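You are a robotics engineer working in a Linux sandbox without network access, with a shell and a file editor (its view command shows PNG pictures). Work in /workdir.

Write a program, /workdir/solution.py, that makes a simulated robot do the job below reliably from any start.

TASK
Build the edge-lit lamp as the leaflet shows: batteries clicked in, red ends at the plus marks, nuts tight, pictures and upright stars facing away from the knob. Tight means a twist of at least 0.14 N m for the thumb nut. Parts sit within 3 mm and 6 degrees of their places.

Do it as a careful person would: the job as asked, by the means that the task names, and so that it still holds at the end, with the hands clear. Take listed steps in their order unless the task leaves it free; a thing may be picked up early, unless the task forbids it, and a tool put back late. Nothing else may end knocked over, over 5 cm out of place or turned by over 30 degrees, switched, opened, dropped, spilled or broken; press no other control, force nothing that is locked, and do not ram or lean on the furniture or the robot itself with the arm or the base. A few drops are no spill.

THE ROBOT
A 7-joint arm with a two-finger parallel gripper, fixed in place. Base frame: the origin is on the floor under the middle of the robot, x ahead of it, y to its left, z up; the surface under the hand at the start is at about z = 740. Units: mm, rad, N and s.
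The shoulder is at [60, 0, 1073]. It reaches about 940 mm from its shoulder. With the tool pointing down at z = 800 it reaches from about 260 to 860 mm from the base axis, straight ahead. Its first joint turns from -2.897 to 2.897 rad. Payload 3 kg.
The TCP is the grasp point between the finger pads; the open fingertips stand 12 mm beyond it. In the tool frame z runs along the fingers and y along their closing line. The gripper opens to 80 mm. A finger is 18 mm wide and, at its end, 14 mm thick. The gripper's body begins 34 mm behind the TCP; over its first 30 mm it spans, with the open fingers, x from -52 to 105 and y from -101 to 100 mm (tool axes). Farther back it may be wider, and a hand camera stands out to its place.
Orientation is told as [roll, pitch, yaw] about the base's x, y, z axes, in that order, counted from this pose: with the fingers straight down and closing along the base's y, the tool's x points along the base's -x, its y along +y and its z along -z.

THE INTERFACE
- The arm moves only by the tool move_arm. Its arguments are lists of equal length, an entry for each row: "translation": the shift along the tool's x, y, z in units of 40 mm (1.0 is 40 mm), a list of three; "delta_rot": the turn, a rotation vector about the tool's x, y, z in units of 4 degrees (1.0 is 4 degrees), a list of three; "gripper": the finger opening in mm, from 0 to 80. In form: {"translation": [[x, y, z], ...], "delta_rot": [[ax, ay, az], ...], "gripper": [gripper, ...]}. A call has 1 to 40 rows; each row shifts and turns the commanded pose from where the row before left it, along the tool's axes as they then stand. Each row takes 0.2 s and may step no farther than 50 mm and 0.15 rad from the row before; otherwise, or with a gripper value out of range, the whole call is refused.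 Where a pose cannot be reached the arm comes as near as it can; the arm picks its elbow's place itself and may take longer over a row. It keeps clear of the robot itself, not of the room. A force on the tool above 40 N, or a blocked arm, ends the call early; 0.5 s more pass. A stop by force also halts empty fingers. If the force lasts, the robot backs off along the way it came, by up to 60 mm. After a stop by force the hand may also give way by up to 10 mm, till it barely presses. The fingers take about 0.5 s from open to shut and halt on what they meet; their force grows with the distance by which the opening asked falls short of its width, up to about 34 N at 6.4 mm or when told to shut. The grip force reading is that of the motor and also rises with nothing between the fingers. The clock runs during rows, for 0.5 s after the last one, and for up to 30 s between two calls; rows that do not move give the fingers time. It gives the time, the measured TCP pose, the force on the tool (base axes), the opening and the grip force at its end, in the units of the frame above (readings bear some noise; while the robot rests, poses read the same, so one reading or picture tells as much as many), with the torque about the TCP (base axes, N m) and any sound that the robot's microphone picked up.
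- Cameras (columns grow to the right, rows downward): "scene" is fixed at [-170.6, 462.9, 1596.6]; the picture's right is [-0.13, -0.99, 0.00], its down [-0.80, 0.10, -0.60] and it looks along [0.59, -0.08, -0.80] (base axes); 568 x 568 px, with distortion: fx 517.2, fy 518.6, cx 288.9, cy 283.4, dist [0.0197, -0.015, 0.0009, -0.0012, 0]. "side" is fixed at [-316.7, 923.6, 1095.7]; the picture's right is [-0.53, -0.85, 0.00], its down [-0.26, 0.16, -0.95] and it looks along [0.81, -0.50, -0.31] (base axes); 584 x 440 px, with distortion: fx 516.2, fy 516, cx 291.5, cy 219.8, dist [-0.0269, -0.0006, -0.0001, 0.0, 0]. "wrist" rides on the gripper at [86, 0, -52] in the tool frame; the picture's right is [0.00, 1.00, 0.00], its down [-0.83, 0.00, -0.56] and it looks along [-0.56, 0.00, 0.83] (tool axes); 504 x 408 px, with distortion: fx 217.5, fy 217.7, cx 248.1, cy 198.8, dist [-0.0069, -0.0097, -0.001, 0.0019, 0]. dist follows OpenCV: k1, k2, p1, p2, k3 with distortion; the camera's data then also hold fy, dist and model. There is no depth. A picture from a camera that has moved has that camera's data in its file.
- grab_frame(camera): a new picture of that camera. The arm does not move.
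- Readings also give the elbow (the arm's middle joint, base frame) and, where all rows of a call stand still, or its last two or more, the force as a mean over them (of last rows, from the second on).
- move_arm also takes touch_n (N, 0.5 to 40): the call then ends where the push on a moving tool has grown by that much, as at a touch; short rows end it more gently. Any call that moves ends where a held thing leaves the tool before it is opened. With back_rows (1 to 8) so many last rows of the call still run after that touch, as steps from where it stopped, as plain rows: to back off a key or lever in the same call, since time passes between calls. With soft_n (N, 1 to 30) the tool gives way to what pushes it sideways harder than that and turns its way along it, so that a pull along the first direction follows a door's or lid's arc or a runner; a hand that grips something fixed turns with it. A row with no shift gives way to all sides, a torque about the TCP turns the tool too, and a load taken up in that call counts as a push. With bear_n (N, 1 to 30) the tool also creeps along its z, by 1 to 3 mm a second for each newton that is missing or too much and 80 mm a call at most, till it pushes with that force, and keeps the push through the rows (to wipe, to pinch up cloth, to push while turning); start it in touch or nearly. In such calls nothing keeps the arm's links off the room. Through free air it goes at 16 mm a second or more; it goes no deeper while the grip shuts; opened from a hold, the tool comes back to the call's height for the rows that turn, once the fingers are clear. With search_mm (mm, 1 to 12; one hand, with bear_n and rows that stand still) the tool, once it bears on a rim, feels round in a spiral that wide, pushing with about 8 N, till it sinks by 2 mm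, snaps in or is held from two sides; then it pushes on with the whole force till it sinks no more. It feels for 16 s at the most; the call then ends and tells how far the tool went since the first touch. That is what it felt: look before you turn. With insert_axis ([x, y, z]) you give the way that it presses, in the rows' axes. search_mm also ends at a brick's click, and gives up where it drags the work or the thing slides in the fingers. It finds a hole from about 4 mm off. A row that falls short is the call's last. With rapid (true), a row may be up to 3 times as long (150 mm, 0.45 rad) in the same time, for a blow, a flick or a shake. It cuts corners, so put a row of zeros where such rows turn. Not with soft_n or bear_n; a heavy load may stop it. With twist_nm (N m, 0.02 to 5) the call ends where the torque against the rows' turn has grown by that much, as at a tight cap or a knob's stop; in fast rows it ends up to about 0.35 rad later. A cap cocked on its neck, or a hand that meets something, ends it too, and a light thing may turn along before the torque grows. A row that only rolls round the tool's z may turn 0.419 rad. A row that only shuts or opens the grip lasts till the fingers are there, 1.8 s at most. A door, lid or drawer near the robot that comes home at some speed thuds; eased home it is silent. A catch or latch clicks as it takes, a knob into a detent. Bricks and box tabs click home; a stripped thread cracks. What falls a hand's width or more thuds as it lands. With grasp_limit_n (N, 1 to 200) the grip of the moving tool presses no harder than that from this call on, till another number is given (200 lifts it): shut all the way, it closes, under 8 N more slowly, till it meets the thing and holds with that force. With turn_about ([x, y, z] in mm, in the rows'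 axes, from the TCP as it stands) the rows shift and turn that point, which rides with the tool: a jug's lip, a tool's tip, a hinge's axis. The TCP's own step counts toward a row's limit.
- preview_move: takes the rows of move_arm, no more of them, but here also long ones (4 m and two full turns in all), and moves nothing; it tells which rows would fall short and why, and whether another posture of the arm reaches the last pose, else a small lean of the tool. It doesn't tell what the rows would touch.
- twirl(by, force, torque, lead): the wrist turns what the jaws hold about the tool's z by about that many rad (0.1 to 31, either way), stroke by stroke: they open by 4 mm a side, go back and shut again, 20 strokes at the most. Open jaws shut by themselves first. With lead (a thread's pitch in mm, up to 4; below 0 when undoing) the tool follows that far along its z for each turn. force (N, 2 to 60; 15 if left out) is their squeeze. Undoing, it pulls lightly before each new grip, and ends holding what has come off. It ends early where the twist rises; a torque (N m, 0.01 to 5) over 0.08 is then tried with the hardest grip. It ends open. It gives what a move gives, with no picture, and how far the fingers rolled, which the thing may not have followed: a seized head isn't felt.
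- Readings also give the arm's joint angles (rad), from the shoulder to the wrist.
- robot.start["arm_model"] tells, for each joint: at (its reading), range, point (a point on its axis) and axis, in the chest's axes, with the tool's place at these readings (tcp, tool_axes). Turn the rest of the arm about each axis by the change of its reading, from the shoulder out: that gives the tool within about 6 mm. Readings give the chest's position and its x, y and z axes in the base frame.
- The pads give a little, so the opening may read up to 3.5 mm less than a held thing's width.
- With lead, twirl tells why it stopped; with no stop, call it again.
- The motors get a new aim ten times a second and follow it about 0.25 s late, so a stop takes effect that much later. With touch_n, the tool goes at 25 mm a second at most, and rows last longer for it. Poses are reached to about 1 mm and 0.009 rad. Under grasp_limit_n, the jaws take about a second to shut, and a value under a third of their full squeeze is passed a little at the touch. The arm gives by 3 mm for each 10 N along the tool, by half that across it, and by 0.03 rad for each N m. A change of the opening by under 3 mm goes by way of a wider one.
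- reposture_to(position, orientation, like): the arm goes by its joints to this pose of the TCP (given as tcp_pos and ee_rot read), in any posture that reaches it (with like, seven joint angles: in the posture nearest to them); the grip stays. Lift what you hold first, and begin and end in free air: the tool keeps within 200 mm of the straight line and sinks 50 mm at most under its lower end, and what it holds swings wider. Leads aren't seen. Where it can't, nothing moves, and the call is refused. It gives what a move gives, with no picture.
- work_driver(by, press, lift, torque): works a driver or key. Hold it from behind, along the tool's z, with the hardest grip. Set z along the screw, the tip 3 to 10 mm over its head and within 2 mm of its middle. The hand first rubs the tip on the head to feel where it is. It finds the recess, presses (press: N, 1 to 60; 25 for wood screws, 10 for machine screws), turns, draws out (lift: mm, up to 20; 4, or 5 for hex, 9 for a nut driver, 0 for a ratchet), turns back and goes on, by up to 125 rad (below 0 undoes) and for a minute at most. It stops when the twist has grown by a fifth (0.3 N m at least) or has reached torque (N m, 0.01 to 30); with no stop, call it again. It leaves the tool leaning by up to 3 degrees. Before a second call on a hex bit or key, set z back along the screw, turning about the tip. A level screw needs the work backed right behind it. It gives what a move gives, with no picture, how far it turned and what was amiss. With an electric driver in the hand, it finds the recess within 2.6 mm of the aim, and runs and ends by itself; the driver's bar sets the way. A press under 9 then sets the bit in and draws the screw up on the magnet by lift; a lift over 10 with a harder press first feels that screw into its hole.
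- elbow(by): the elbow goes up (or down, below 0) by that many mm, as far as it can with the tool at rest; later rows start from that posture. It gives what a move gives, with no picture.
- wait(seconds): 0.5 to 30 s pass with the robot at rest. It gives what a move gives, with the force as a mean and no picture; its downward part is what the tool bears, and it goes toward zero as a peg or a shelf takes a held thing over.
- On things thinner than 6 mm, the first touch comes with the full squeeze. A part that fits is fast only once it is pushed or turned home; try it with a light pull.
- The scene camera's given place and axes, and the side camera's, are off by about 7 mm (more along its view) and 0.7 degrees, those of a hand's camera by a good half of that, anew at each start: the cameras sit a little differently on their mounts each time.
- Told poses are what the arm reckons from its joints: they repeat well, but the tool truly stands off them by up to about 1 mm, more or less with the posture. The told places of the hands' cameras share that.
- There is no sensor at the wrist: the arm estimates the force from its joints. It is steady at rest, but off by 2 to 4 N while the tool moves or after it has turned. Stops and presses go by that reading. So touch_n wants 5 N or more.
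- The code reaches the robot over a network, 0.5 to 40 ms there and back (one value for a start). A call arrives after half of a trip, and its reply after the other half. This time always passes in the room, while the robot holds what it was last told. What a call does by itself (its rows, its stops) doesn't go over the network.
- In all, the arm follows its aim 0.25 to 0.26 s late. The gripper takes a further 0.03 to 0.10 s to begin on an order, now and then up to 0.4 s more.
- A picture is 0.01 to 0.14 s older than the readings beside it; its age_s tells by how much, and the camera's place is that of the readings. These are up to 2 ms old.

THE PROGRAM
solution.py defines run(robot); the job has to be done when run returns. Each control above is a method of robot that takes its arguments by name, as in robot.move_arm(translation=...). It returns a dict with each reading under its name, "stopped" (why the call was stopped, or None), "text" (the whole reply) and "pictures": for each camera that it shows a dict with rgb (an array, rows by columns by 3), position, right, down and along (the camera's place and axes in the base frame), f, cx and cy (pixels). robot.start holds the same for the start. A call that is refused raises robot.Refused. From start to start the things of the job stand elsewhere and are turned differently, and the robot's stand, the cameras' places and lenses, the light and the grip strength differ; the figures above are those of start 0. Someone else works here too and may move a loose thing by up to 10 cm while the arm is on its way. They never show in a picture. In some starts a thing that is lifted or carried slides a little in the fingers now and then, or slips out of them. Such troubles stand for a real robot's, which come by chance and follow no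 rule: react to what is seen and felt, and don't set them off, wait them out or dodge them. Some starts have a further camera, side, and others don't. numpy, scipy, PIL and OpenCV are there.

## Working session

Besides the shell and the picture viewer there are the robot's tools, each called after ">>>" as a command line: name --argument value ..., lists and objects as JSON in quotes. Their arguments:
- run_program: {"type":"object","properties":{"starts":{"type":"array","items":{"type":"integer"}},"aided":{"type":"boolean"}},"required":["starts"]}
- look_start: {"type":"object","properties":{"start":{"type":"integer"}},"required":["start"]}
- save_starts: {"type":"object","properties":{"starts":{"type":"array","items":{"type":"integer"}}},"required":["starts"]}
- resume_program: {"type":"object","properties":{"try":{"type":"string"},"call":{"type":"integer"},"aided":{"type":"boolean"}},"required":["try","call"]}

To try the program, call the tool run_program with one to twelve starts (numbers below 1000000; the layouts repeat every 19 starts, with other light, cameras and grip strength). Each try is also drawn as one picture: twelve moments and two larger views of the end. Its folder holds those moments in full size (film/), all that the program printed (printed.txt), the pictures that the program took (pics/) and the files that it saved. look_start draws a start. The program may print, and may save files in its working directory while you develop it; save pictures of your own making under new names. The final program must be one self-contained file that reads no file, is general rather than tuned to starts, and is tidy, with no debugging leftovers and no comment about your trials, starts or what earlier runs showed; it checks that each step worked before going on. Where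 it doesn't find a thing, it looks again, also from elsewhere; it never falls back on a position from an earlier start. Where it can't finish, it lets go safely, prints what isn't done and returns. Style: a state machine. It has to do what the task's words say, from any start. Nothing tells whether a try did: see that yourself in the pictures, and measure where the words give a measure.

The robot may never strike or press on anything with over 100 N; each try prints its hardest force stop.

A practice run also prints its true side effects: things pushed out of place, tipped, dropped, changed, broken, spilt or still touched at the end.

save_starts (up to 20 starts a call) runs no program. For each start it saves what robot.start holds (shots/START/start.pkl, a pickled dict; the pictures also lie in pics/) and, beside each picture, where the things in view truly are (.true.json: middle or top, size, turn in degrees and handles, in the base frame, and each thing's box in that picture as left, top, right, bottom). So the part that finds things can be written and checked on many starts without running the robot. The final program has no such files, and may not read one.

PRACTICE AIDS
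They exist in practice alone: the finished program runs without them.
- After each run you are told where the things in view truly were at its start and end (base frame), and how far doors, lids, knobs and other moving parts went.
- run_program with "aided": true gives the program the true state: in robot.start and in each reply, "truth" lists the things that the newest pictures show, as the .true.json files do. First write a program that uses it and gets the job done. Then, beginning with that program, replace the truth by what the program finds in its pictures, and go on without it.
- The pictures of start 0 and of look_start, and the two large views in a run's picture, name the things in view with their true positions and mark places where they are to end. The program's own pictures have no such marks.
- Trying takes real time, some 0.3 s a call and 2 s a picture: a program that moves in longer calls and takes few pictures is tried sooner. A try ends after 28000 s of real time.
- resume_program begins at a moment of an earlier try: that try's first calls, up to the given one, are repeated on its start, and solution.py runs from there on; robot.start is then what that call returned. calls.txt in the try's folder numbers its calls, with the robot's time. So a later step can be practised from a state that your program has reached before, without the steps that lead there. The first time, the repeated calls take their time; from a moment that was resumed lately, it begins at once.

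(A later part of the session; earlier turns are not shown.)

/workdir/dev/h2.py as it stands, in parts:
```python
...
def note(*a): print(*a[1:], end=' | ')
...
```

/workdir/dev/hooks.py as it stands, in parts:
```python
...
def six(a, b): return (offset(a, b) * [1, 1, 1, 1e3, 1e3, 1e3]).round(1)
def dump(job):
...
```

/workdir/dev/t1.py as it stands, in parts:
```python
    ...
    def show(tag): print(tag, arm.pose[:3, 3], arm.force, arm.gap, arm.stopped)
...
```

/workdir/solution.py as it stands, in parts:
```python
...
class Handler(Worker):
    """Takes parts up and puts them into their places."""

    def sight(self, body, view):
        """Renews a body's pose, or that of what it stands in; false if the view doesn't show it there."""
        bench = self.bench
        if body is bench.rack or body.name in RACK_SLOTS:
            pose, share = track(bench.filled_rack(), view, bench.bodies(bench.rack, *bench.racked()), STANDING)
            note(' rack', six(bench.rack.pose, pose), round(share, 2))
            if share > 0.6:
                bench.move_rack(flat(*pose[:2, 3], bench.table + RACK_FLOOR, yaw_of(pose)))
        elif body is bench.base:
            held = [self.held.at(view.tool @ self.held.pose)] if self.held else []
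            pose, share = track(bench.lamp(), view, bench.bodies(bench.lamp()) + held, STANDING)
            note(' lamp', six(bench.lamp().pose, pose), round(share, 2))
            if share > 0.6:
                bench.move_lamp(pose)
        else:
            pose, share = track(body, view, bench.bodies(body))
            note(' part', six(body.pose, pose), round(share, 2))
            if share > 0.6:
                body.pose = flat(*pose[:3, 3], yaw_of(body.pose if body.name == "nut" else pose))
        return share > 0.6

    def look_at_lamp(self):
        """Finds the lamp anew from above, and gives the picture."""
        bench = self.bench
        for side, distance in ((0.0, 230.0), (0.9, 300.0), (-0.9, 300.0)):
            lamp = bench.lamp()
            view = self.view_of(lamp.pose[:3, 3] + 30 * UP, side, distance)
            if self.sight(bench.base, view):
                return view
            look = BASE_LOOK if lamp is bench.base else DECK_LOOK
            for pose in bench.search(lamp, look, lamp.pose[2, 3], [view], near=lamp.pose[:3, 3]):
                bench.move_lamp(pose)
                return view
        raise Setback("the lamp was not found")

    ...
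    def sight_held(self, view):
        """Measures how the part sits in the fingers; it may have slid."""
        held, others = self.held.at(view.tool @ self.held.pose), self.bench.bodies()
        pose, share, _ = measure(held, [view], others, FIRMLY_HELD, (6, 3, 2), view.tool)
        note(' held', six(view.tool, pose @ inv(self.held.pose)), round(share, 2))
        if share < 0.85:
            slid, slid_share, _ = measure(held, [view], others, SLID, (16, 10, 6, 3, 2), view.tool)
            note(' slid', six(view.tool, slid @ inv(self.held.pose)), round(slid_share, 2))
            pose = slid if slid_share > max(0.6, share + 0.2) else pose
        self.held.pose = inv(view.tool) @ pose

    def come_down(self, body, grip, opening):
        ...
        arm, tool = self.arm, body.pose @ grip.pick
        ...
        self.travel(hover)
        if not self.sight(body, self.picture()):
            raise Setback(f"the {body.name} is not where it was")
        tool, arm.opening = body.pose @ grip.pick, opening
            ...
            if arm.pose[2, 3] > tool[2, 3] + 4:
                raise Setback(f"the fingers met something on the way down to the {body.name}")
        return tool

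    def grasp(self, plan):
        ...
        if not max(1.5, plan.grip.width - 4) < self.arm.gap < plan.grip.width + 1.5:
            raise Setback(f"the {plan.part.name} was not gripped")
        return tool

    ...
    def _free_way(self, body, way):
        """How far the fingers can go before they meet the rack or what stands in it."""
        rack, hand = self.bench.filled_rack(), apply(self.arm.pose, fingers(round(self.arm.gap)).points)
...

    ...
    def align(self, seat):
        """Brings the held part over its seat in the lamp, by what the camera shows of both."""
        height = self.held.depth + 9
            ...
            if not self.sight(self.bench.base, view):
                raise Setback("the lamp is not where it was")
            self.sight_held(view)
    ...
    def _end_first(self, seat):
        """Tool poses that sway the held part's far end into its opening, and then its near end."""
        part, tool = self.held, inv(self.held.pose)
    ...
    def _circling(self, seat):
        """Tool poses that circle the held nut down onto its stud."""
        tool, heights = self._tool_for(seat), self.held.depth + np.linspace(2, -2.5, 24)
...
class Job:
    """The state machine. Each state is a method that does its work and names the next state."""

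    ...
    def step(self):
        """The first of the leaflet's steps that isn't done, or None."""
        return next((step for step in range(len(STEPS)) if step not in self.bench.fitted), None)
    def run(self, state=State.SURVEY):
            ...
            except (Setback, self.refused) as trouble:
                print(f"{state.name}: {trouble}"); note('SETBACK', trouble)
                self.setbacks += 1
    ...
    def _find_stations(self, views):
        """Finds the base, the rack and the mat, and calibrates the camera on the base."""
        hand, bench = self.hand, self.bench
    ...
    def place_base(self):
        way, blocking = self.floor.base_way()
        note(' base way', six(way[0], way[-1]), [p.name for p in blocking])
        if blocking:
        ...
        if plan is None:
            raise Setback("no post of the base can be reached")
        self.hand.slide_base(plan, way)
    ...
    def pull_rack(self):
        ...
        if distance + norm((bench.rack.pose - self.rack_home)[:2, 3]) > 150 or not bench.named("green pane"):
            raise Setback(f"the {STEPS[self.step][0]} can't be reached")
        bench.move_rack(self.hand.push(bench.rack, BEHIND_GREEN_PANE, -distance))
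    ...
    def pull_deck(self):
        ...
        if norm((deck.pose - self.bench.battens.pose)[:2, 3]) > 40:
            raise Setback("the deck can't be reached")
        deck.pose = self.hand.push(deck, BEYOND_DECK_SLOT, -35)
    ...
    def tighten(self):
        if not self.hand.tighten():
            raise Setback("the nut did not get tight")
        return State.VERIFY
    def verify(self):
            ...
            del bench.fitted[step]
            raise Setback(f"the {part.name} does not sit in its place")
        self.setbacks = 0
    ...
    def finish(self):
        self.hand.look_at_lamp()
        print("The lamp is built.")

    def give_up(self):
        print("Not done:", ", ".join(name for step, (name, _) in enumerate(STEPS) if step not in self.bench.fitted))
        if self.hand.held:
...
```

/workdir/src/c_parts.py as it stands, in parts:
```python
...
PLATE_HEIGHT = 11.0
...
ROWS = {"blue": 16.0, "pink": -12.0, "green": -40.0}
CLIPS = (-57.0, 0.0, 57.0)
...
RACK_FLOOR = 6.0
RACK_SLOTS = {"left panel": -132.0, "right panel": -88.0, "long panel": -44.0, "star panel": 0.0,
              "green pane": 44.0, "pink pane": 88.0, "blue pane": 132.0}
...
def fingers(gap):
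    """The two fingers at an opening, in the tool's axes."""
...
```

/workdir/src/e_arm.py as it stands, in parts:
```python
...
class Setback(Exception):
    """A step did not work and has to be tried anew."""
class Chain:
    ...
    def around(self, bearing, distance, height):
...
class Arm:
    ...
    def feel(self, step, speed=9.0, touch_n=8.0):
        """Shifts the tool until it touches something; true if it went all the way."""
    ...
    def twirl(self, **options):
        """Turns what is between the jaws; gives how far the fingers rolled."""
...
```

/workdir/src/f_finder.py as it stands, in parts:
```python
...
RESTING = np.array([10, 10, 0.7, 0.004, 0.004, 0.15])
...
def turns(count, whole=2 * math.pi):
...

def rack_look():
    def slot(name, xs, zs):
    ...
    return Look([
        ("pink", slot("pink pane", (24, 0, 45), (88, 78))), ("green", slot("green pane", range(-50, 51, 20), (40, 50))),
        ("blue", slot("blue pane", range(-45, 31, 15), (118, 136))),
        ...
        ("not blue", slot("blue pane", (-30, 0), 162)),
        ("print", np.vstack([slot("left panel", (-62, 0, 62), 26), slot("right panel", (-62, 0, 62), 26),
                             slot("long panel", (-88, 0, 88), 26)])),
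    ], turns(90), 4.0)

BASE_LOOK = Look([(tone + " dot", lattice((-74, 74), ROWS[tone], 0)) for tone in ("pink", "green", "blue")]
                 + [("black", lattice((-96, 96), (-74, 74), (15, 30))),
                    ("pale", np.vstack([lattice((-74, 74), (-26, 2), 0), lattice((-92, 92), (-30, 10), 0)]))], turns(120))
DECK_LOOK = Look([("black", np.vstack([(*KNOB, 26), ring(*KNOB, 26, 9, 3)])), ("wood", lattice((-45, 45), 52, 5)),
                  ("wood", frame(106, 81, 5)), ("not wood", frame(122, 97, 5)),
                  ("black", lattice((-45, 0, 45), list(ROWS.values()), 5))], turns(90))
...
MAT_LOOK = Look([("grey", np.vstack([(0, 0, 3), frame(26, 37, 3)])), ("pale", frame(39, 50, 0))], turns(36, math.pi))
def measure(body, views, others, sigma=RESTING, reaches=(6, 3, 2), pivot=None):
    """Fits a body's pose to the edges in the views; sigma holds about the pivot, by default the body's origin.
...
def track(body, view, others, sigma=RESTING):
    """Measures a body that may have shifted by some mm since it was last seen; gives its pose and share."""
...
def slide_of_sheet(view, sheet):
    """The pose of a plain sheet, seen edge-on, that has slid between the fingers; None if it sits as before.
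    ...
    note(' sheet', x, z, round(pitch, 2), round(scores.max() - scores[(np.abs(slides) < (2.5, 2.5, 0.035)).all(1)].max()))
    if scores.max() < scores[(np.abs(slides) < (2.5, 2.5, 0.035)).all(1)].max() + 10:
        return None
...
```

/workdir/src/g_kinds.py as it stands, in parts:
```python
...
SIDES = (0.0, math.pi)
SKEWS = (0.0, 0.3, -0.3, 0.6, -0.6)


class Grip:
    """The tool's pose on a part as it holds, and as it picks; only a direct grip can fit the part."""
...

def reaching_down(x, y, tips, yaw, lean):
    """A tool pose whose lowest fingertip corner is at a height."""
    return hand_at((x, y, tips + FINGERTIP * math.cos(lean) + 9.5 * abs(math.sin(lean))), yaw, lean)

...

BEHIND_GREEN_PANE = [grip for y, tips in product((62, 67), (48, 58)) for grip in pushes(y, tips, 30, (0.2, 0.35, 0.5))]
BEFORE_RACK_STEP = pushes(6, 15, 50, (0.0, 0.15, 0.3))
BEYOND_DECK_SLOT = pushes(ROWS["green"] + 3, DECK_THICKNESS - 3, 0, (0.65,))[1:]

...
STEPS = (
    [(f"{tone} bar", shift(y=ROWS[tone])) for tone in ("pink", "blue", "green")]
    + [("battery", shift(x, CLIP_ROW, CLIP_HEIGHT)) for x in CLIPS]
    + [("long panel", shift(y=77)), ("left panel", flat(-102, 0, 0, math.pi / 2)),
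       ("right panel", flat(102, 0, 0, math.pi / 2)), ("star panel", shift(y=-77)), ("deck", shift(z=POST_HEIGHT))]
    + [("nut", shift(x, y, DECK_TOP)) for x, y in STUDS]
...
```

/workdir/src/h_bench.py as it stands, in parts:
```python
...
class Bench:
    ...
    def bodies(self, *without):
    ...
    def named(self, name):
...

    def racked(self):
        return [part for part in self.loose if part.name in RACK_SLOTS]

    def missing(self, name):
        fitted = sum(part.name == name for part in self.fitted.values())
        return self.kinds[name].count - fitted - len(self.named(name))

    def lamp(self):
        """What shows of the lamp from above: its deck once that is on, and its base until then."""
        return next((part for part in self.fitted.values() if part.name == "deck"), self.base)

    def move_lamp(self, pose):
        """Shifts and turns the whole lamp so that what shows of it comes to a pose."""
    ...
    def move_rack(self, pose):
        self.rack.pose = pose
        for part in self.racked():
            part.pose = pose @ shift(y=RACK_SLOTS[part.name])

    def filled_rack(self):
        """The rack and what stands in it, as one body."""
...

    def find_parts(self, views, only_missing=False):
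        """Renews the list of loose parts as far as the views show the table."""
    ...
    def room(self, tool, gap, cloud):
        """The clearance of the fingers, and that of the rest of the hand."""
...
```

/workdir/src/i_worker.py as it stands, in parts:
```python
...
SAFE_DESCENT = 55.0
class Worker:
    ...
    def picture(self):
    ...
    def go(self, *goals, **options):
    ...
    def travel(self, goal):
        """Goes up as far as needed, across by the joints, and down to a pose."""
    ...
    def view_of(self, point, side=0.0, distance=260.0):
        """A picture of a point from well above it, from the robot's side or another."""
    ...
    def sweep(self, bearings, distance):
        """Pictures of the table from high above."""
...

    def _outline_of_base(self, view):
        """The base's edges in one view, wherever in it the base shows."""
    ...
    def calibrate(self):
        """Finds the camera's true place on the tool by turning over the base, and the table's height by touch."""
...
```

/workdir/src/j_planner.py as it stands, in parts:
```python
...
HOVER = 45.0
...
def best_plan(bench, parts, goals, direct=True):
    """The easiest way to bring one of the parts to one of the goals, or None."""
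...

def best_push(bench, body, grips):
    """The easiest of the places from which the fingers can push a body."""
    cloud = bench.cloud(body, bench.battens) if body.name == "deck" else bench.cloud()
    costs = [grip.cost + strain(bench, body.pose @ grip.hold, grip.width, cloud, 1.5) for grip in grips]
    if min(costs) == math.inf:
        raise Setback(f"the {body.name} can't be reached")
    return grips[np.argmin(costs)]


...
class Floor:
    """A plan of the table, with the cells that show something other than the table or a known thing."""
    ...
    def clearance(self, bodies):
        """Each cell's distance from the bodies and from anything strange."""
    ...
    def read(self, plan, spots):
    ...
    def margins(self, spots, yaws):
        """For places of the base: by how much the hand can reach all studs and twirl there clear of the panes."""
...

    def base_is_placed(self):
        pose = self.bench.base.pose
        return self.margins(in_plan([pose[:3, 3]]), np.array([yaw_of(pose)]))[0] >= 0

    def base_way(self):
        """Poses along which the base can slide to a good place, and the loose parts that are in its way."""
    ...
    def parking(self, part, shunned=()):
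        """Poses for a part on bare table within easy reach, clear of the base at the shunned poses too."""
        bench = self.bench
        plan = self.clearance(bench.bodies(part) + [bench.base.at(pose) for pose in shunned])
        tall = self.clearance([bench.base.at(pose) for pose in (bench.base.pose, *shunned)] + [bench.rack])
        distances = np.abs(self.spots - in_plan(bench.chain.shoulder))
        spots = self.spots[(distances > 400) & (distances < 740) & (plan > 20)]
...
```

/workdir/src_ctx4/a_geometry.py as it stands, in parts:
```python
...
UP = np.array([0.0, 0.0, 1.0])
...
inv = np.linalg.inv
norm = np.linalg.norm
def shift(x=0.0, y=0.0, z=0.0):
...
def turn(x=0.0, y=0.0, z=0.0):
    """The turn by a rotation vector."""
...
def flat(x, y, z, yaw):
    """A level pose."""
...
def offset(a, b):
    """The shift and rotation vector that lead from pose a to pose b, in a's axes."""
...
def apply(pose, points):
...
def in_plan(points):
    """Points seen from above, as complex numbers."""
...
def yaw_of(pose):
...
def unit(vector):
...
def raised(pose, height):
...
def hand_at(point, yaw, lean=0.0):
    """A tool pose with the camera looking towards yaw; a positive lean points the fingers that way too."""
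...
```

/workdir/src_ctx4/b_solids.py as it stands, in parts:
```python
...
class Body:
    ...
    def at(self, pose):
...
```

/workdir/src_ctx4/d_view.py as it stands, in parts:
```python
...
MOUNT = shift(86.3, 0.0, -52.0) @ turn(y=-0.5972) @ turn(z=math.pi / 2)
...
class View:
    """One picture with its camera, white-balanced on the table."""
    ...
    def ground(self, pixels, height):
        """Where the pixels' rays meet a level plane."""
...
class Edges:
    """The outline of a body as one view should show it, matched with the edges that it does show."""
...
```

```bash
cd /workdir; python - <<'EOF'
def sub(f, a, b, n=1):
    s = open(f).read(); assert s.count(a) >= 1, (f, a); open(f, 'w').write(s.replace(a, b, n))
sub('src/f_finder.py', '.all(1)].max() + 10:', '.all(1)].max() + 6:')
sub('src/f_finder.py', '''        ("print", np.vstack([slot("left panel", (-62, 0, 62), 26), slot("right panel", (-62, 0, 62), 26),
                             slot("long panel", (-88, 0, 88), 26)])),
    ], turns(90), 4.0)''', '''    ] + [("print", np.vstack([slot("left panel", (-62, 0, 62), 26), slot("right panel", (-62, 0, 62), 26),
                              slot("long panel", (-88, 0, 88), 26)]))] * with_panels, turns(90), 4.0)''')
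sub('src/f_finder.py', 'def rack_look():', 'def rack_look(with_panels):')
sub('src/g_kinds.py', '''

def reaching_down(''', '''
    def higher(self, height):
        twin = copy.copy(self)
        twin.pick = raised(self.pick, height)
        return twin


def reaching_down(''')
sub('src/g_kinds.py', '''

BEHIND_GREEN_PANE''', '''

def presses(part):
    """Places for the shut fingers just above the middle of a part's top."""
    top = part.points[part.points[:, 2] > part.points[:, 2].max() - 0.3]
    x, y, z = top[norm(top - top.mean(0), axis=1).argmin()]
    return [Grip(abs(math.cos(yaw)), 0, reaching_down(x, y, z + PRESS_HOVER, yaw, 0)) for yaw in turns(8)]


BEHIND_GREEN_PANE''')
sub('src/g_kinds.py', 'SKEWS = (0.0, 0.3, -0.3, 0.6, -0.6)\n', 'SKEWS = (0.0, 0.3, -0.3, 0.6, -0.6)\nPRESS_HOVER = 4.0\n')
h = 'src/h_bench.py'
sub(h, '''    def racked(self):
        return [part for part in self.loose if part.name in RACK_SLOTS]
''', '''    def racked(self):
        return [part for part in self.loose if part.name in RACK_SLOTS
                and (part.pose is None or norm((part.pose - self.slot(part.name))[:2, 3]) < 15)]

    def slot(self, name):
        return self.rack.pose @ shift(y=RACK_SLOTS[name])

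    def remove(self, part):
        self.loose = [other for other in self.loose if other is not part]
        self.fitted = {step: other for step, other in self.fitted.items() if other is not part}
''')
sub(h, '''        self.rack.pose = pose
        for part in self.racked():
            part.pose = pose @ shift(y=RACK_SLOTS[part.name])
''', '''        racked, self.rack.pose = self.racked(), pose
        for part in racked:
            part.pose = self.slot(part.name)
''')
sub(h, '''    def find_parts(self''', '''    def find_rack(self, views):
        """Looks for the rack by its panes; false if the views don't show it."""
        look = rack_look(with_panels=len(self.racked()) == len(RACK_SLOTS))
        poses = self.search(self.filled_rack(), look, self.table + RACK_FLOOR, views)
        if poses:
            self.move_rack(poses[0])
        return bool(poses)

    def find_parts(self''')
p = 'src/j_planner.py'
sub(p, '''def best_push(bench, body, grips):
    """The easiest of the places from which the fingers can push a body."""''', '''def best_push(bench, body, grips):
    """The easiest of the places from which the fingers can push a body, or None."""''')
sub(p, '''    if min(costs) == math.inf:
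        raise Setback(f"the {body.name} can't be reached")
    return grips[np.argmin(costs)]
''', '''    return grips[np.argmin(costs)] if min(costs) < math.inf else None
''')
sub(p, '''    def base_is_placed(self):
        pose = self.bench.base.pose
        return self.margins(in_plan([pose[:3, 3]]), np.array([yaw_of(pose)]))[0] >= 0
''', '''    def base_margin(self):
        pose = self.bench.base.pose
        return self.margins(in_plan([pose[:3, 3]]), np.array([yaw_of(pose)]))[0]
''')
sub(p, '''        """Poses for a part on bare table within easy reach, clear of the base at the shunned poses too."""
        bench = self.bench
        plan = self.clearance(bench.bodies(part) + [bench.base.at(pose) for pose in shunned])
        tall = self.clearance([bench.base.at(pose) for pose in (bench.base.pose, *shunned)] + [bench.rack])
''', '''        """Poses for a part on bare table within easy reach, clear of the shunned bodies too."""
        bench = self.bench
        plan = self.clearance([*bench.bodies(part), *shunned])
        tall = self.clearance([bench.base, bench.rack, *shunned])
''')
EOF
cat > src/k_handler.py <<'EOF'


# ---------------------------------------------------------------------------- handling parts

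STANDING = np.array([5, 5, 0.3, 0.001, 0.001, 0.04])
FIRMLY_HELD = np.array([2.0, 0.25, 0.6, 0.004, 0.01, 0.004])
SLID = np.array([6.0, 0.25, 6.0, 0.004, 0.2, 0.004])
SEATED = np.array([0.6, 0.6, 4.0, 0.01, 0.04, 0.005])
SEAT_TOLERANCE = 1.8
THREAD_LENGTH, THREAD_PITCH = 4.7, 0.8
THREAD_ANGLE = 2 * math.pi * THREAD_LENGTH / THREAD_PITCH
# Twists to ask for, call by call; the later ones suit a weak grip.
NUT_TORQUES = (0.19, 0.19, 0.19, 0.165, 0.145)


def size_of(change):
    """One figure for a shift and a turn: the turn counts as the shift that it gives 100 mm out."""
    return norm(change * [1, 1, 1, 100, 100, 100])


class Handler(Worker):
    """Takes parts up and puts them into their places."""

    def _tracked(self, body, view, sigma, *members):
        """The pose at which a view shows a body, or None."""
        others = self.bench.bodies(body, *members) + ([self.held.at(view.tool @ self.held.pose)] if self.held else [])
        pose, share = track(body, view, others, sigma)
        note(' seen', body.name, six(body.pose, pose), round(share, 2))
        if share > 0.6 or share > 0.4 and size_of(offset(body.pose, pose)) < 3:
            return flat(*pose[:3, 3], yaw_of(body.pose if body.name == "nut" else pose))
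        return None

    def sight(self, body, view):
        """Renews a body's pose, or that of what it stands in; false if the view doesn't show it there."""
        bench = self.bench
        if body in (bench.rack, *bench.racked()):
            pose = self._tracked(bench.filled_rack(), view, STANDING, bench.rack, *bench.racked())
            if pose is not None:
                bench.move_rack(raised(pose, bench.table + RACK_FLOOR - pose[2, 3]))
        elif body in (bench.base, *bench.fitted.values()):
            pose = self._tracked(bench.lamp(), view, STANDING)
            if pose is not None:
                bench.move_lamp(pose)
        else:
            pose = self._tracked(body, view, RESTING)
            if pose is not None:
                body.pose = pose
        return pose is not None

    def look_at_lamp(self):
        """Finds the lamp anew from above, and gives the picture."""
        bench = self.bench
        for side, distance in ((0.0, 230.0), (0.9, 300.0), (-0.9, 300.0)):
            lamp = bench.lamp()
            view = self.view_of(lamp.pose[:3, 3] + 30 * UP, side, distance)
            if self.sight(bench.base, view):
                return view
            look = BASE_LOOK if lamp is bench.base else DECK_LOOK
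            for pose in bench.search(lamp, look, lamp.pose[2, 3], [view], near=lamp.pose[:3, 3]):
                bench.move_lamp(pose)
                return view
        raise Setback("the lamp was not found")

    def look_at_rack(self):
        """Finds the rack anew from above, and gives the picture."""
        bench = self.bench
        for side in (0.0, 0.9, -0.9):
            view = self.view_of(bench.rack.pose[:3, 3] + 50 * UP, side, 300.0)
            if self.sight(bench.rack, view) or bench.find_rack([view]):
                return view
        raise Setback("the rack was not found")

    def shows_in_place(self, part, view):
        """Whether a view shows a part at its pose; None where too little of it could show."""
        others = self.bench.bodies(part)
        if Edges(view, part, others, 2).expected < 25:
            return None
        pose, share, _ = measure(part, [view], others, SEATED, (4, 2))
        (share < 0.7 or part is self.bench.fitted.get(max(self.bench.fitted, default=0))) and note(' SEATED', part.name, six(part.pose, pose), round(share, 2))
        return share > (0.25 if part.name == "nut" else 0.5) and abs(pose[2, 3] - part.pose[2, 3]) < 4.5

    def sight_held(self, view):
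        """Measures how the part sits in the fingers; it may have slid."""
        held, others = self.held.at(view.tool @ self.held.pose), self.bench.bodies()
        pose, share, _ = measure(held, [view], others, FIRMLY_HELD, (6, 3, 2), view.tool)
        note(' held', six(view.tool, pose @ inv(self.held.pose)), round(share, 2))
        if held.name in RACK_SLOTS and held.solids[0].shade != "print":
            slid = slide_of_sheet(view, held)
            pose = pose if slid is None else slid
        elif share < 0.85:
            slid, slid_share, _ = measure(held, [view], others, SLID, (16, 10, 6, 3, 2), view.tool)
            note(' slid', six(view.tool, slid @ inv(self.held.pose)), round(slid_share, 2))
            pose = slid if slid_share > max(0.72, share + 0.25) else pose
        self.held.pose = inv(view.tool) @ pose

    def approach(self, body, grip, opening, height):
        """Has a close look at a body, and brings the fingers to a height over their place; gives that place."""
        bench, tool = self.bench, body.pose @ grip.pick
        tops = [apply(part.pose, part.corners)[:, 2].max() for part in bench.racked() if body in (bench.rack, *bench.racked())]
        hover = raised(tool, max(HOVER, max(tops, default=0) + 20 - tool[2, 3]))
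        self.travel(hover)
        if not self.sight(body, self.picture()):
            raise Setback(f"the {body.name} is not where it was")
        tool, self.arm.opening = body.pose @ grip.pick, opening
        self.go(raised(tool, hover[2, 3] - tool[2, 3]), raised(tool, height), speed=SAFE_DESCENT, rest=1)
        return tool

    def come_down(self, body, grip, opening):
        """Brings the open fingers down to their place at a body; gives that place."""
        arm, tool = self.arm, self.approach(body, grip, opening, 22)
        if not arm.feel(-22 * UP, speed=18) and arm.pose[2, 3] > tool[2, 3] + 4:
            arm.feel((tool[2, 3] - arm.aim[2, 3]) * UP)
            if arm.pose[2, 3] > tool[2, 3] + 4:
                raise Setback(f"the fingers met something on the way down to the {body.name}")
        return tool

    def grasp(self, plan):
        tool = self.come_down(plan.part, plan.grip, plan.opening)
        self.arm.grip(0)
        if not max(1.5, plan.grip.width - 4) < self.arm.gap < plan.grip.width + 2:
            raise Setback(f"the {plan.part.name} was not gripped")
        return tool

    def take(self, plan):
        arm, tool = self.arm, self.grasp(plan)
        self.held = plan.part.at(shift(*offset(arm.pose, tool)[:3] * [1, 0, 1]) @ inv(plan.grip.hold))
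        self.held_gap = arm.gap
        self.bench.remove(plan.part)
        self.go(raised(arm.aim, 35), speed=40)

    def slide_base(self, plan, way):
        self.grasp(plan)
        hold = inv(self.bench.base.pose) @ self.arm.aim
        self.go(*[pose @ hold for pose in way[1:]], speed=30, rest=1)
        self.bench.move_lamp(way[-1])
        self.let_go()

    def push(self, body, grips, distance):
        """Pushes a body along its own y with the sides of the fingers; gives the pose that it should then have."""
        grip = best_push(self.bench, body, grips)
        if grip is None:
            raise Setback(f"the {body.name} can't be pushed")
        self.come_down(body, grip, grip.width)
        way = body.pose[:3, 1] * np.sign(distance)
        free = self._free_way(way) if body is self.bench.rack else 0
        self.go(shift(*way * (free + abs(distance))) @ self.arm.aim, speed=25, rest=1)
        self.go(shift(*3 * UP - 3 * way) @ self.arm.aim, raised(self.arm.aim, 40), speed=50)
        return shift(*way * abs(distance)) @ body.pose

    def _free_way(self, way):
        """How far the fingers can go before they meet the rack or what stands in it."""
        rack, hand = self.bench.filled_rack(), apply(self.arm.pose, fingers(round(self.arm.gap)).points)
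        return next((step for step in range(1, 25) if rack.distance(hand + step * way) < 0.5), 25)

    def press(self, part):
        """Presses a fitted part home with the shut fingers; gives how far it still stands proud, or None."""
        grip = best_push(self.bench, part, presses(part))
        if grip is None:
            return None
        arm, tool = self.arm, self.approach(part, grip, 0.0, 14)
        arm.feel(-(20 + PRESS_HOVER) * UP, touch_n=22)
        proud = arm.pose[2, 3] - tool[2, 3] + PRESS_HOVER
        self.go(raised(arm.aim, 30), speed=50)
        return proud

    def _tool_for(self, seat):
        return self.bench.base.pose @ seat @ inv(self.held.pose)

    def align(self, seat):
        """Brings the held part over its seat in the lamp, by what the camera shows of both."""
        height = self.held.depth + 9
        self.travel(raised(self._tool_for(seat), height))
        for _ in range(3):
            view = self.picture()
            if not self.sight(self.bench.base, view):
                raise Setback("the lamp is not where it was")
            self.sight_held(view)
            hover = raised(self._tool_for(seat), height)
            if size_of(offset(self.arm.aim, hover)) < 2.5:
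                return
            self.go(hover, rest=1, speed=50)

    def _roomy(self, seat):
        """A bar's seat, rolled a little if that keeps the fingers off a close neighbour."""
        cloud = self.bench.cloud()
        return max((seat @ turn(x=roll) for roll in (0, -0.1, 0.1)),
                   key=lambda rolled: min(1.5, self.bench.room(raised(self._tool_for(rolled), 4), self.arm.gap, cloud)[0]))

    def _end_first(self, seat):
        """Tool poses that sway the held part's far end into its opening, and then its near end."""
        part, tool = self.held, inv(self.held.pose)
        lead = max(part.ends, key=lambda end: norm(end - tool[:3, 3]))
        along, length = unit(lead), 2 * norm(lead)
        across, swing = np.cross(UP, along), 1.6 + 0.008 * tool[2, 3]
        slide = 0.0 if part.name == "deck" else 1 + 0.005 * tool[2, 3]

        def pose(height, tilt, inward, aside=0.0, veer=0.0):
            spot = lead + (part.depth + height) * UP - inward * slide * along + aside * across
            return (self.bench.base.pose @ seat @ shift(*spot) @ turn(*(tilt * across + veer * UP) / length)
                    @ shift(*-lead) @ tool)

        sway = swing * np.array([1, 1, 0, -1, -1, 0] * 4)
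        return ([pose(height, 5, 2) for height in (8, 8, 6, 4, 2.5, 2.5)]
                + [pose(height, 5, 2, aside=aside) for height, aside in zip(np.linspace(2.5, -3.5, len(sway)), sway)]
                + [pose(-3.5, 5, -0.8)] * 2
                + [pose(-3.5, tilt, -0.8, veer=veer) for tilt, veer in zip(np.linspace(5, 0, len(sway)), sway)]
                + [pose(-3.5, 0, 0)] * 2)

    def _circling(self, seat):
        """Tool poses that circle the held nut down onto its stud."""
        tool, heights = self._tool_for(seat), self.held.depth + np.linspace(2, -2.5, 24)
        return [shift(1.3 * math.cos(k), 1.3 * math.sin(k), height) @ tool for k, height in enumerate(heights)] + [
            raised(tool, heights[-1])]

    def click_in(self, seat):
        """Presses the held battery into its clip; false if it didn't click."""
        self.go(raised(self._tool_for(seat), self.held.depth + 5), speed=40, rest=1)
        self.arm.feel(-(self.held.depth + 9) * UP, touch_n=24)
        note(' short', round(self.arm.pose[2, 3] - self._tool_for(seat)[2, 3], 1), self.arm.heard)
        return "snap" in self.arm.heard

    def lower(self, seat):
        """Lowers the held part into its seat, or a nut to where its thread begins; gives how far short it stopped."""
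        arm, name = self.arm, self.held.name
        seat = self._roomy(seat) if name.endswith("bar") else seat
        self.go(*(self._circling(seat) if name == "nut" else self._end_first(seat)), speed=40)
        note(' entered', six(arm.aim, arm.pose))
        bottom = self._tool_for(seat)[2, 3] + (THREAD_LENGTH if name == "nut" else 0)
        for _ in range(2):
            arm.feel((bottom - 2.5 - arm.aim[2, 3]) * UP)
            note(' short', round(arm.pose[2, 3] - bottom, 1))
            if arm.pose[2, 3] < bottom + SEAT_TOLERANCE:
                break
        return arm.pose[2, 3] - bottom

    def tighten(self):
        """Turns the nut between the fingers until its twist holds; gives the angle that this took."""
        arm, rolled, self.held = self.arm, 0.0, None
        for torque in NUT_TORQUES:
            rolled += arm.twirl(by=31, force=60, torque=torque, lead=THREAD_PITCH * (rolled < THREAD_ANGLE))
            if "torque asked" in str(arm.stopped):
                arm.grip(0)
                self.go(arm.aim @ turn(z=0.3), rest=1)
                return rolled
        raise Setback("the nut did not get tight")

    def put_down(self, goal):
        """Sets the held part down outside the lamp."""
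        part = self.held
        self.travel(raised(goal @ inv(part.pose), 35))
        self.go(raised(self.arm.aim, -5 if part.name in RACK_SLOTS else -22), speed=40)
        self.arm.feel(((goal @ inv(part.pose) - self.arm.aim)[2, 3] - 3) * UP, speed=12, touch_n=6)
        self.let_go()
        self.bench.loose.append(part.at(goal))

    def let_go(self):
        """Opens the fingers as far as there is room, and draws them off along the part."""
        arm, cloud = self.arm, self.bench.cloud(self.bench.base if self.held is None else None)
        way = (arm.pose @ self.held.pose)[:3, 2] if self.held else UP
        self.held = None
        arm.grip(next((arm.gap + spare for spare in (12, 8, 5)
                       if self.bench.room(raised(arm.pose, 3), arm.gap + spare, cloud)[0] > 1), arm.gap + 3.2))
        self.go(shift(*30 * way) @ arm.aim, speed=50)
EOF
cat > src/l_job.py <<'EOF'


# ---------------------------------------------------------------------------- the job

# Rounds of pictures: the distance from the shoulder, and bearings from where the fixed camera looks.
SURVEY_ROUNDS = ((600, (-0.33, 0.1, 0.53)), (470, (-0.35, 0.0, 0.35, 0.7)), (730, (-0.25, 0.0, 0.3, 0.7)))
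RACK_PULLS = (28, 45, 65, 90, 120, 150)
STEPS_BEFORE_PANELS = len(ROWS) + len(CLIPS)
# Limits for each of the leaflet's steps.
MOST_SETBACKS, MOST_CHOICES = 8, 25


class State(Enum):
    SURVEY = auto()
    CHOOSE = auto()
    PLACE_BASE = auto()
    PULL_RACK = auto()
    PULL_DECK = auto()
    PICK = auto()
    PARK = auto()
    FIT = auto()
    TIGHTEN = auto()
    VERIFY = auto()
    PRESS = auto()
    REGRIP_NUT = auto()
    RECOVER = auto()
    SEARCH = auto()
    RETURN_RACK = auto()
    FINISH = auto()
    GIVE_UP = auto()


class Job:
    """The state machine. Each state is a method that does its work and names the next state."""

    def __init__(self, robot):
        self.hand, self.refused = Handler(robot), robot.Refused
        self.bench, self.floor = self.hand.bench, None
        self.plan, self.seat, self.rack_home = None, None, None
        # Steps whose part is in the lamp but may not be home, was felt to be home, or is a nut not yet tight.
        self.doubtful, self.felt, self.slack = set(), set(), set()
        self.reached, self.setbacks, self.choices = 0, 0, 0

    @property
    def step(self):
        """The first of the leaflet's steps that isn't done, or None."""
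        undone = {*range(len(STEPS))} - {*self.bench.fitted} | self.doubtful | self.slack
        return min(undone, default=None)

    def run(self, state=State.SURVEY):
        while state:
            try:
                note('STATE', state.name); state is State.CHOOSE and dump(self)
                state = getattr(self, state.name.lower())()
            except (Setback, self.refused) as trouble:
                print(f"{state.name}: {trouble}"); note('SETBACK', trouble)
                self.setbacks += 1
                if state is State.GIVE_UP:
                    return
                state = State.RECOVER if self.setbacks <= MOST_SETBACKS else State.GIVE_UP

    def survey(self):
        hand, bench, views = self.hand, self.bench, []
        scene = View(hand.arm.picture("scene"))
        middle = hand.chain.bearing(scene.ground(scene.centre, bench.table)[0])
        for distance, bearings in SURVEY_ROUNDS:
            first = not views
            views += hand.sweep(middle + np.array(bearings), distance)
            if self.floor is None and not self._find_stations(views):
                continue
            bench.find_parts(views, only_missing=not first)
            self.floor = Floor(bench, views)
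            note('found', [(p.name, p.pose[:3, 3].round().tolist()) for p in bench.loose], bench.table, six(MOUNT, hand.mount))
            if not any(bench.missing(name) for name in bench.kinds):
                return State.CHOOSE
        if self.floor is None:
            raise Setback("the base and the rack were not both found")
        if self.step not in (None, *bench.fitted) and not bench.named(STEPS[self.step][0]):
            self.setbacks += MOST_SETBACKS // 2
            raise Setback(f"no {STEPS[self.step][0]} was found")
        return State.CHOOSE

    def _find_stations(self, views):
        """Finds the base, the rack and the mat, and calibrates the camera on the base."""
        hand, bench = self.hand, self.bench
        bases = bench.search(bench.base, BASE_LOOK, bench.table + PLATE_HEIGHT, views)
        if not (bases and bench.find_rack(views)):
            return False
        bench.base.pose = bases[0]
        hand.calibrate()
        for view in views:
            view.pose = view.tool @ hand.mount
        bench.find_rack(views)
        self.rack_home = bench.rack.pose
        bench.mat.pose = next(iter(bench.search(bench.mat, MAT_LOOK, bench.table, views, least=0.66)), None)
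        return True

    def choose(self):
        bench, step = self.bench, self.step
        if step is None:
            return State.RETURN_RACK
        if step > self.reached:
            self.reached, self.setbacks, self.choices = step, 0, 0
        self.choices += 1
        if self.choices > MOST_CHOICES:
            return State.GIVE_UP
        if step in self.slack:
            return State.REGRIP_NUT
        if step in self.doubtful:
            return State.PRESS
        name = STEPS[step][0]
        if not bench.named(name):
            return State.SURVEY
        if step <= STEPS_BEFORE_PANELS and self.floor.base_margin() < (-10 if bench.fitted else 0):
            return State.PLACE_BASE
        if self._plan_step():
            return State.PICK
        return State.PULL_DECK if name == "deck" else State.PULL_RACK

    def _plan_step(self):
        """Plans to fit the next part, or else to bring it where it is easier to take; false if neither can be done."""
        bench, (name, seat) = self.bench, STEPS[self.step]
        parts = bench.named(name)
        self.plan = best_plan(bench, parts, [bench.base.pose @ seat @ flip for flip in parts[0].flips])
        if self.plan:
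            self.seat = inv(bench.base.pose) @ self.plan.goal
            return True
        return name not in (*RACK_SLOTS, "deck") and self._plan_parking(parts)

    def _plan_parking(self, parts, shunned=()):
        """Plans to put one of the parts where it is out of the way and easy to take; false if none can be taken."""
        plans = [best_plan(self.bench, [part], self.floor.parking(part, shunned), direct=False) for part in parts]
        self.plan, self.seat = min(filter(None, plans), key=lambda plan: plan.cost, default=None), None
        return self.plan is not None

    def _clear_away(self, parts, shunned):
        if not self._plan_parking(parts, shunned):
            raise Setback(f"the {parts[0].name} is in the way and can't be reached")
        return State.PICK

    def place_base(self):
        bench = self.bench
        way, blocking = self.floor.base_way()
        note(' base way', six(way[0], way[-1]), [p.name for p in blocking])
        if blocking:
            return self._clear_away(blocking, [bench.base.at(pose) for pose in way])
        self.plan, self.seat = best_plan(bench, [bench.base], way[-1:]), None
        if self.plan is None:
            raise Setback("no post of the base can be reached")
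        self.hand.slide_base(self.plan, way)
        self.hand.look_at_lamp()
        return State.CHOOSE

    def _helps(self, rack_pose):
        """Whether the next part could be taken with the rack at another pose."""
        now = self.bench.rack.pose
        self.bench.move_rack(rack_pose)
        possible = self._plan_step()
        self.bench.move_rack(now)
        return possible

    def pull_rack(self):
        bench, rack = self.bench, self.bench.filled_rack()
        pulled = -apply(inv(self.rack_home), rack.pose[:3, 3])[1]
        distance = next((distance for distance in RACK_PULLS if pulled + distance < RACK_PULLS[-1] + 10
                         and self._helps(rack.pose @ shift(y=6 - distance))), None)
        if distance is None or not bench.named("green pane"):
            raise Setback(f"the {STEPS[self.step][0]} can't be reached")
        way = [rack.at(rack.pose @ shift(y=-y)) for y in np.linspace(10, distance + 5, 6)]
        blocking = [body for body in bench.bodies(bench.rack, *bench.racked())
                    if min(moved.distance(apply(body.pose, body.points)) for moved in way) < 2]
        note(' pull', distance, [p.name for p in blocking])
        if any(body not in bench.loose for body in blocking):
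            raise Setback(f"the {blocking[0].name} is in the rack's way")
        if blocking:
            return self._clear_away(blocking, way)
        self.plan = None
        bench.move_rack(self.hand.push(bench.rack, BEHIND_GREEN_PANE, -distance))
        self.hand.look_at_rack()
        return State.CHOOSE

    def pull_deck(self):
        deck = self.bench.named("deck")[0]
        if norm((deck.pose - self.bench.battens.pose)[:2, 3]) > 40:
            raise Setback("the deck can't be reached")
        deck.pose = self.hand.push(deck, BEYOND_DECK_SLOT, -35)
        self.bench.find_parts([self.hand.view_of(deck.pose[:3, 3], distance=320.0)])
        note(' deck at', [six(self.bench.battens.pose, d.pose) for d in self.bench.named("deck")])
        return State.CHOOSE

    def pick(self):
        g = self.plan.grip; note('STEP', self.step, self.plan.part.name, 'PARK' * (self.seat is None), 'cost', round(self.plan.cost, 1), 'grip', g.hold[:3, 3].round(), g.hold[:3, 2], round(g.hold[0, 0], 1), 'skew', offset(g.hold, g.pick)[3:].round(1))
        self.hand.take(self.plan)
        self.doubtful &= {*self.bench.fitted}
        return State.PARK if self.seat is None else State.FIT

    def park(self):
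        self.hand.put_down(self.plan.goal)
        return State.CHOOSE

    def fit(self):
        hand, bench, step, part = self.hand, self.bench, self.step, self.plan.part
        hand.align(self.seat)
        if part.name == "battery":
            short = 0.0 if hand.click_in(self.seat) else math.inf
        else:
            short = hand.lower(self.seat)
        if short > max(SEAT_TOLERANCE, 0.3 * part.depth):
            raise Setback(f"the {part.name} did not go in")
        if part.name == "nut":
            self.slack.add(step)
        else:
            hand.let_go()
            self.doubtful |= {step} if short > SEAT_TOLERANCE else set()
        bench.fitted[step] = part.at(bench.base.pose @ self.seat)
        return State.TIGHTEN if part.name == "nut" else State.VERIFY

    def tighten(self):
        step, rolled = self.step, self.hand.tighten()
        note(' rolled', round(rolled, 1))
        self.slack.remove(step)
        self.doubtful |= {step} if rolled < 0.85 * THREAD_ANGLE else set()
        self.hand.let_go()
        return State.VERIFY

    def verify(self):
        """Looks whether the newest part sits in its place, and whether the others that lie open still do."""
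        bench, view = self.bench, self.hand.look_at_lamp()
        newest, deck = next(reversed(bench.fitted)), bench.lamp()
        for step, part in bench.fitted.items():
            covered = deck is not bench.base and part.pose[2, 3] < deck.pose[2, 3] and not part.name.endswith("pane")
            if step == newest or not (covered or step in self.felt):
                seen = self.hand.shows_in_place(part, view)
                if not seen and (seen is not None or step == newest):
                    self.doubtful.add(step)
        return State.CHOOSE

    def press(self):
        """Presses a doubtful part home and feels its height. What stays proud is taken up again."""
        bench, step = self.bench, self.step
        part = bench.fitted[step]
        proud = self.hand.press(part)
        note(' PROUD', part.name, proud)
        if proud is not None and proud < -3:
            bench.remove(part)
            self.doubtful.remove(step)
            raise Setback(f"the {part.name} is not in its place")
        if proud is None or proud < SEAT_TOLERANCE + 0.5:
            self.doubtful.remove(step)
            self.felt.add(step)
            return State.CHOOSE
        if part.name == "nut":
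            self.slack.add(step)
            return State.REGRIP_NUT
        self.plan, self.seat = best_plan(bench, [part], [part.pose]), inv(bench.base.pose) @ part.pose
        if self.plan is None:
            raise Setback(f"the {part.name} does not sit in its place")
        self.plan.grip = self.plan.grip.higher(proud)
        return State.PICK

    def regrip_nut(self):
        bench, step = self.bench, self.step
        nut = bench.fitted[step]
        self.plan, self.seat = best_plan(bench, [nut], [nut.pose]), None
        if self.plan is None:
            raise Setback("the nut can't be reached")
        self.slack.remove(step)
        self.doubtful.add(step)
        try:
            self.hand.grasp(self.plan)
        finally:
            self.slack.add(step)
        return State.TIGHTEN

    def recover(self):
        hand = self.hand
        if not hand.held:
            hand.let_go()
            return State.SURVEY if self.floor is None else State.SEARCH
        hand.go(raised(hand.arm.aim, hand.held.depth + 10), speed=40)
        if self.seat is not None and self.setbacks % 3 == 0:
            self.plan.goal, self.seat = self.plan.part.pose, None
        if self.seat is None:
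            return State.PARK
        hand.look_at_lamp()
        return State.FIT

    def search(self):
        """Looks for the part last gone for: where it lay, and where it was to go."""
        hand, bench, step = self.hand, self.bench, self.step
        part = self.plan and self.plan.part
        if part is None or part.name in RACK_SLOTS:
            view = hand.look_at_rack()
            if part and bench.missing(part.name) and hand.shows_in_place(part.at(bench.slot(part.name)), view):
                bench.loose.append(part.at(bench.slot(part.name)))
        elif part is not bench.base:
            bench.find_parts([hand.view_of(part.pose[:3, 3], distance=300.0)])
        if part is None or part in (bench.base, *bench.fitted.values()) or bench.missing(part.name):
            view = hand.look_at_lamp()
            bench.find_parts([view], only_missing=True)
            if part and self.seat is not None and step not in bench.fitted and bench.missing(part.name):
                bench.fitted[step] = part.at(bench.base.pose @ self.seat)
                self.doubtful.add(step)
                self.seat = None
        return State.CHOOSE

    def return_rack(self):
        bench = self.bench
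        distance = -apply(inv(self.rack_home), bench.rack.pose[:3, 3])[1]
        if distance < 35:
            return State.FINISH
        self.plan = None
        bench.move_rack(self.hand.push(bench.rack, BEFORE_RACK_STEP, distance))
        self.hand.look_at_rack()
        return State.RETURN_RACK

    def finish(self):
        self.hand.stand_clear()
        print("The lamp is built.")

    def give_up(self):
        first = len(STEPS) if self.step is None else self.step
        print("Not done:", ", ".join(name for name, _ in STEPS[first:]) or "putting the rack back")
        if self.hand.held:
            self.hand.put_down(self.plan.part.pose)
        else:
            self.hand.let_go()
        self.hand.stand_clear()


def run(robot):
    Job(robot).run()
EOF
python - <<'EOF'
def sub(f, a, b, n=1):
    s = open(f).read(); assert s.count(a) >= 1, (f, a); open(f, 'w').write(s.replace(a, b, n))
sub('/workdir/src/i_worker.py', '''    def _outline_of_base''', '''    def stand_clear(self):
        bearing = self.chain.bearing(self.arm.pose[:3, 3])
        self.travel(hand_at(self.chain.around(bearing, 450, self.bench.table + 300), bearing))

    def _outline_of_base''')
EOF
```

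```text
(no output)
```

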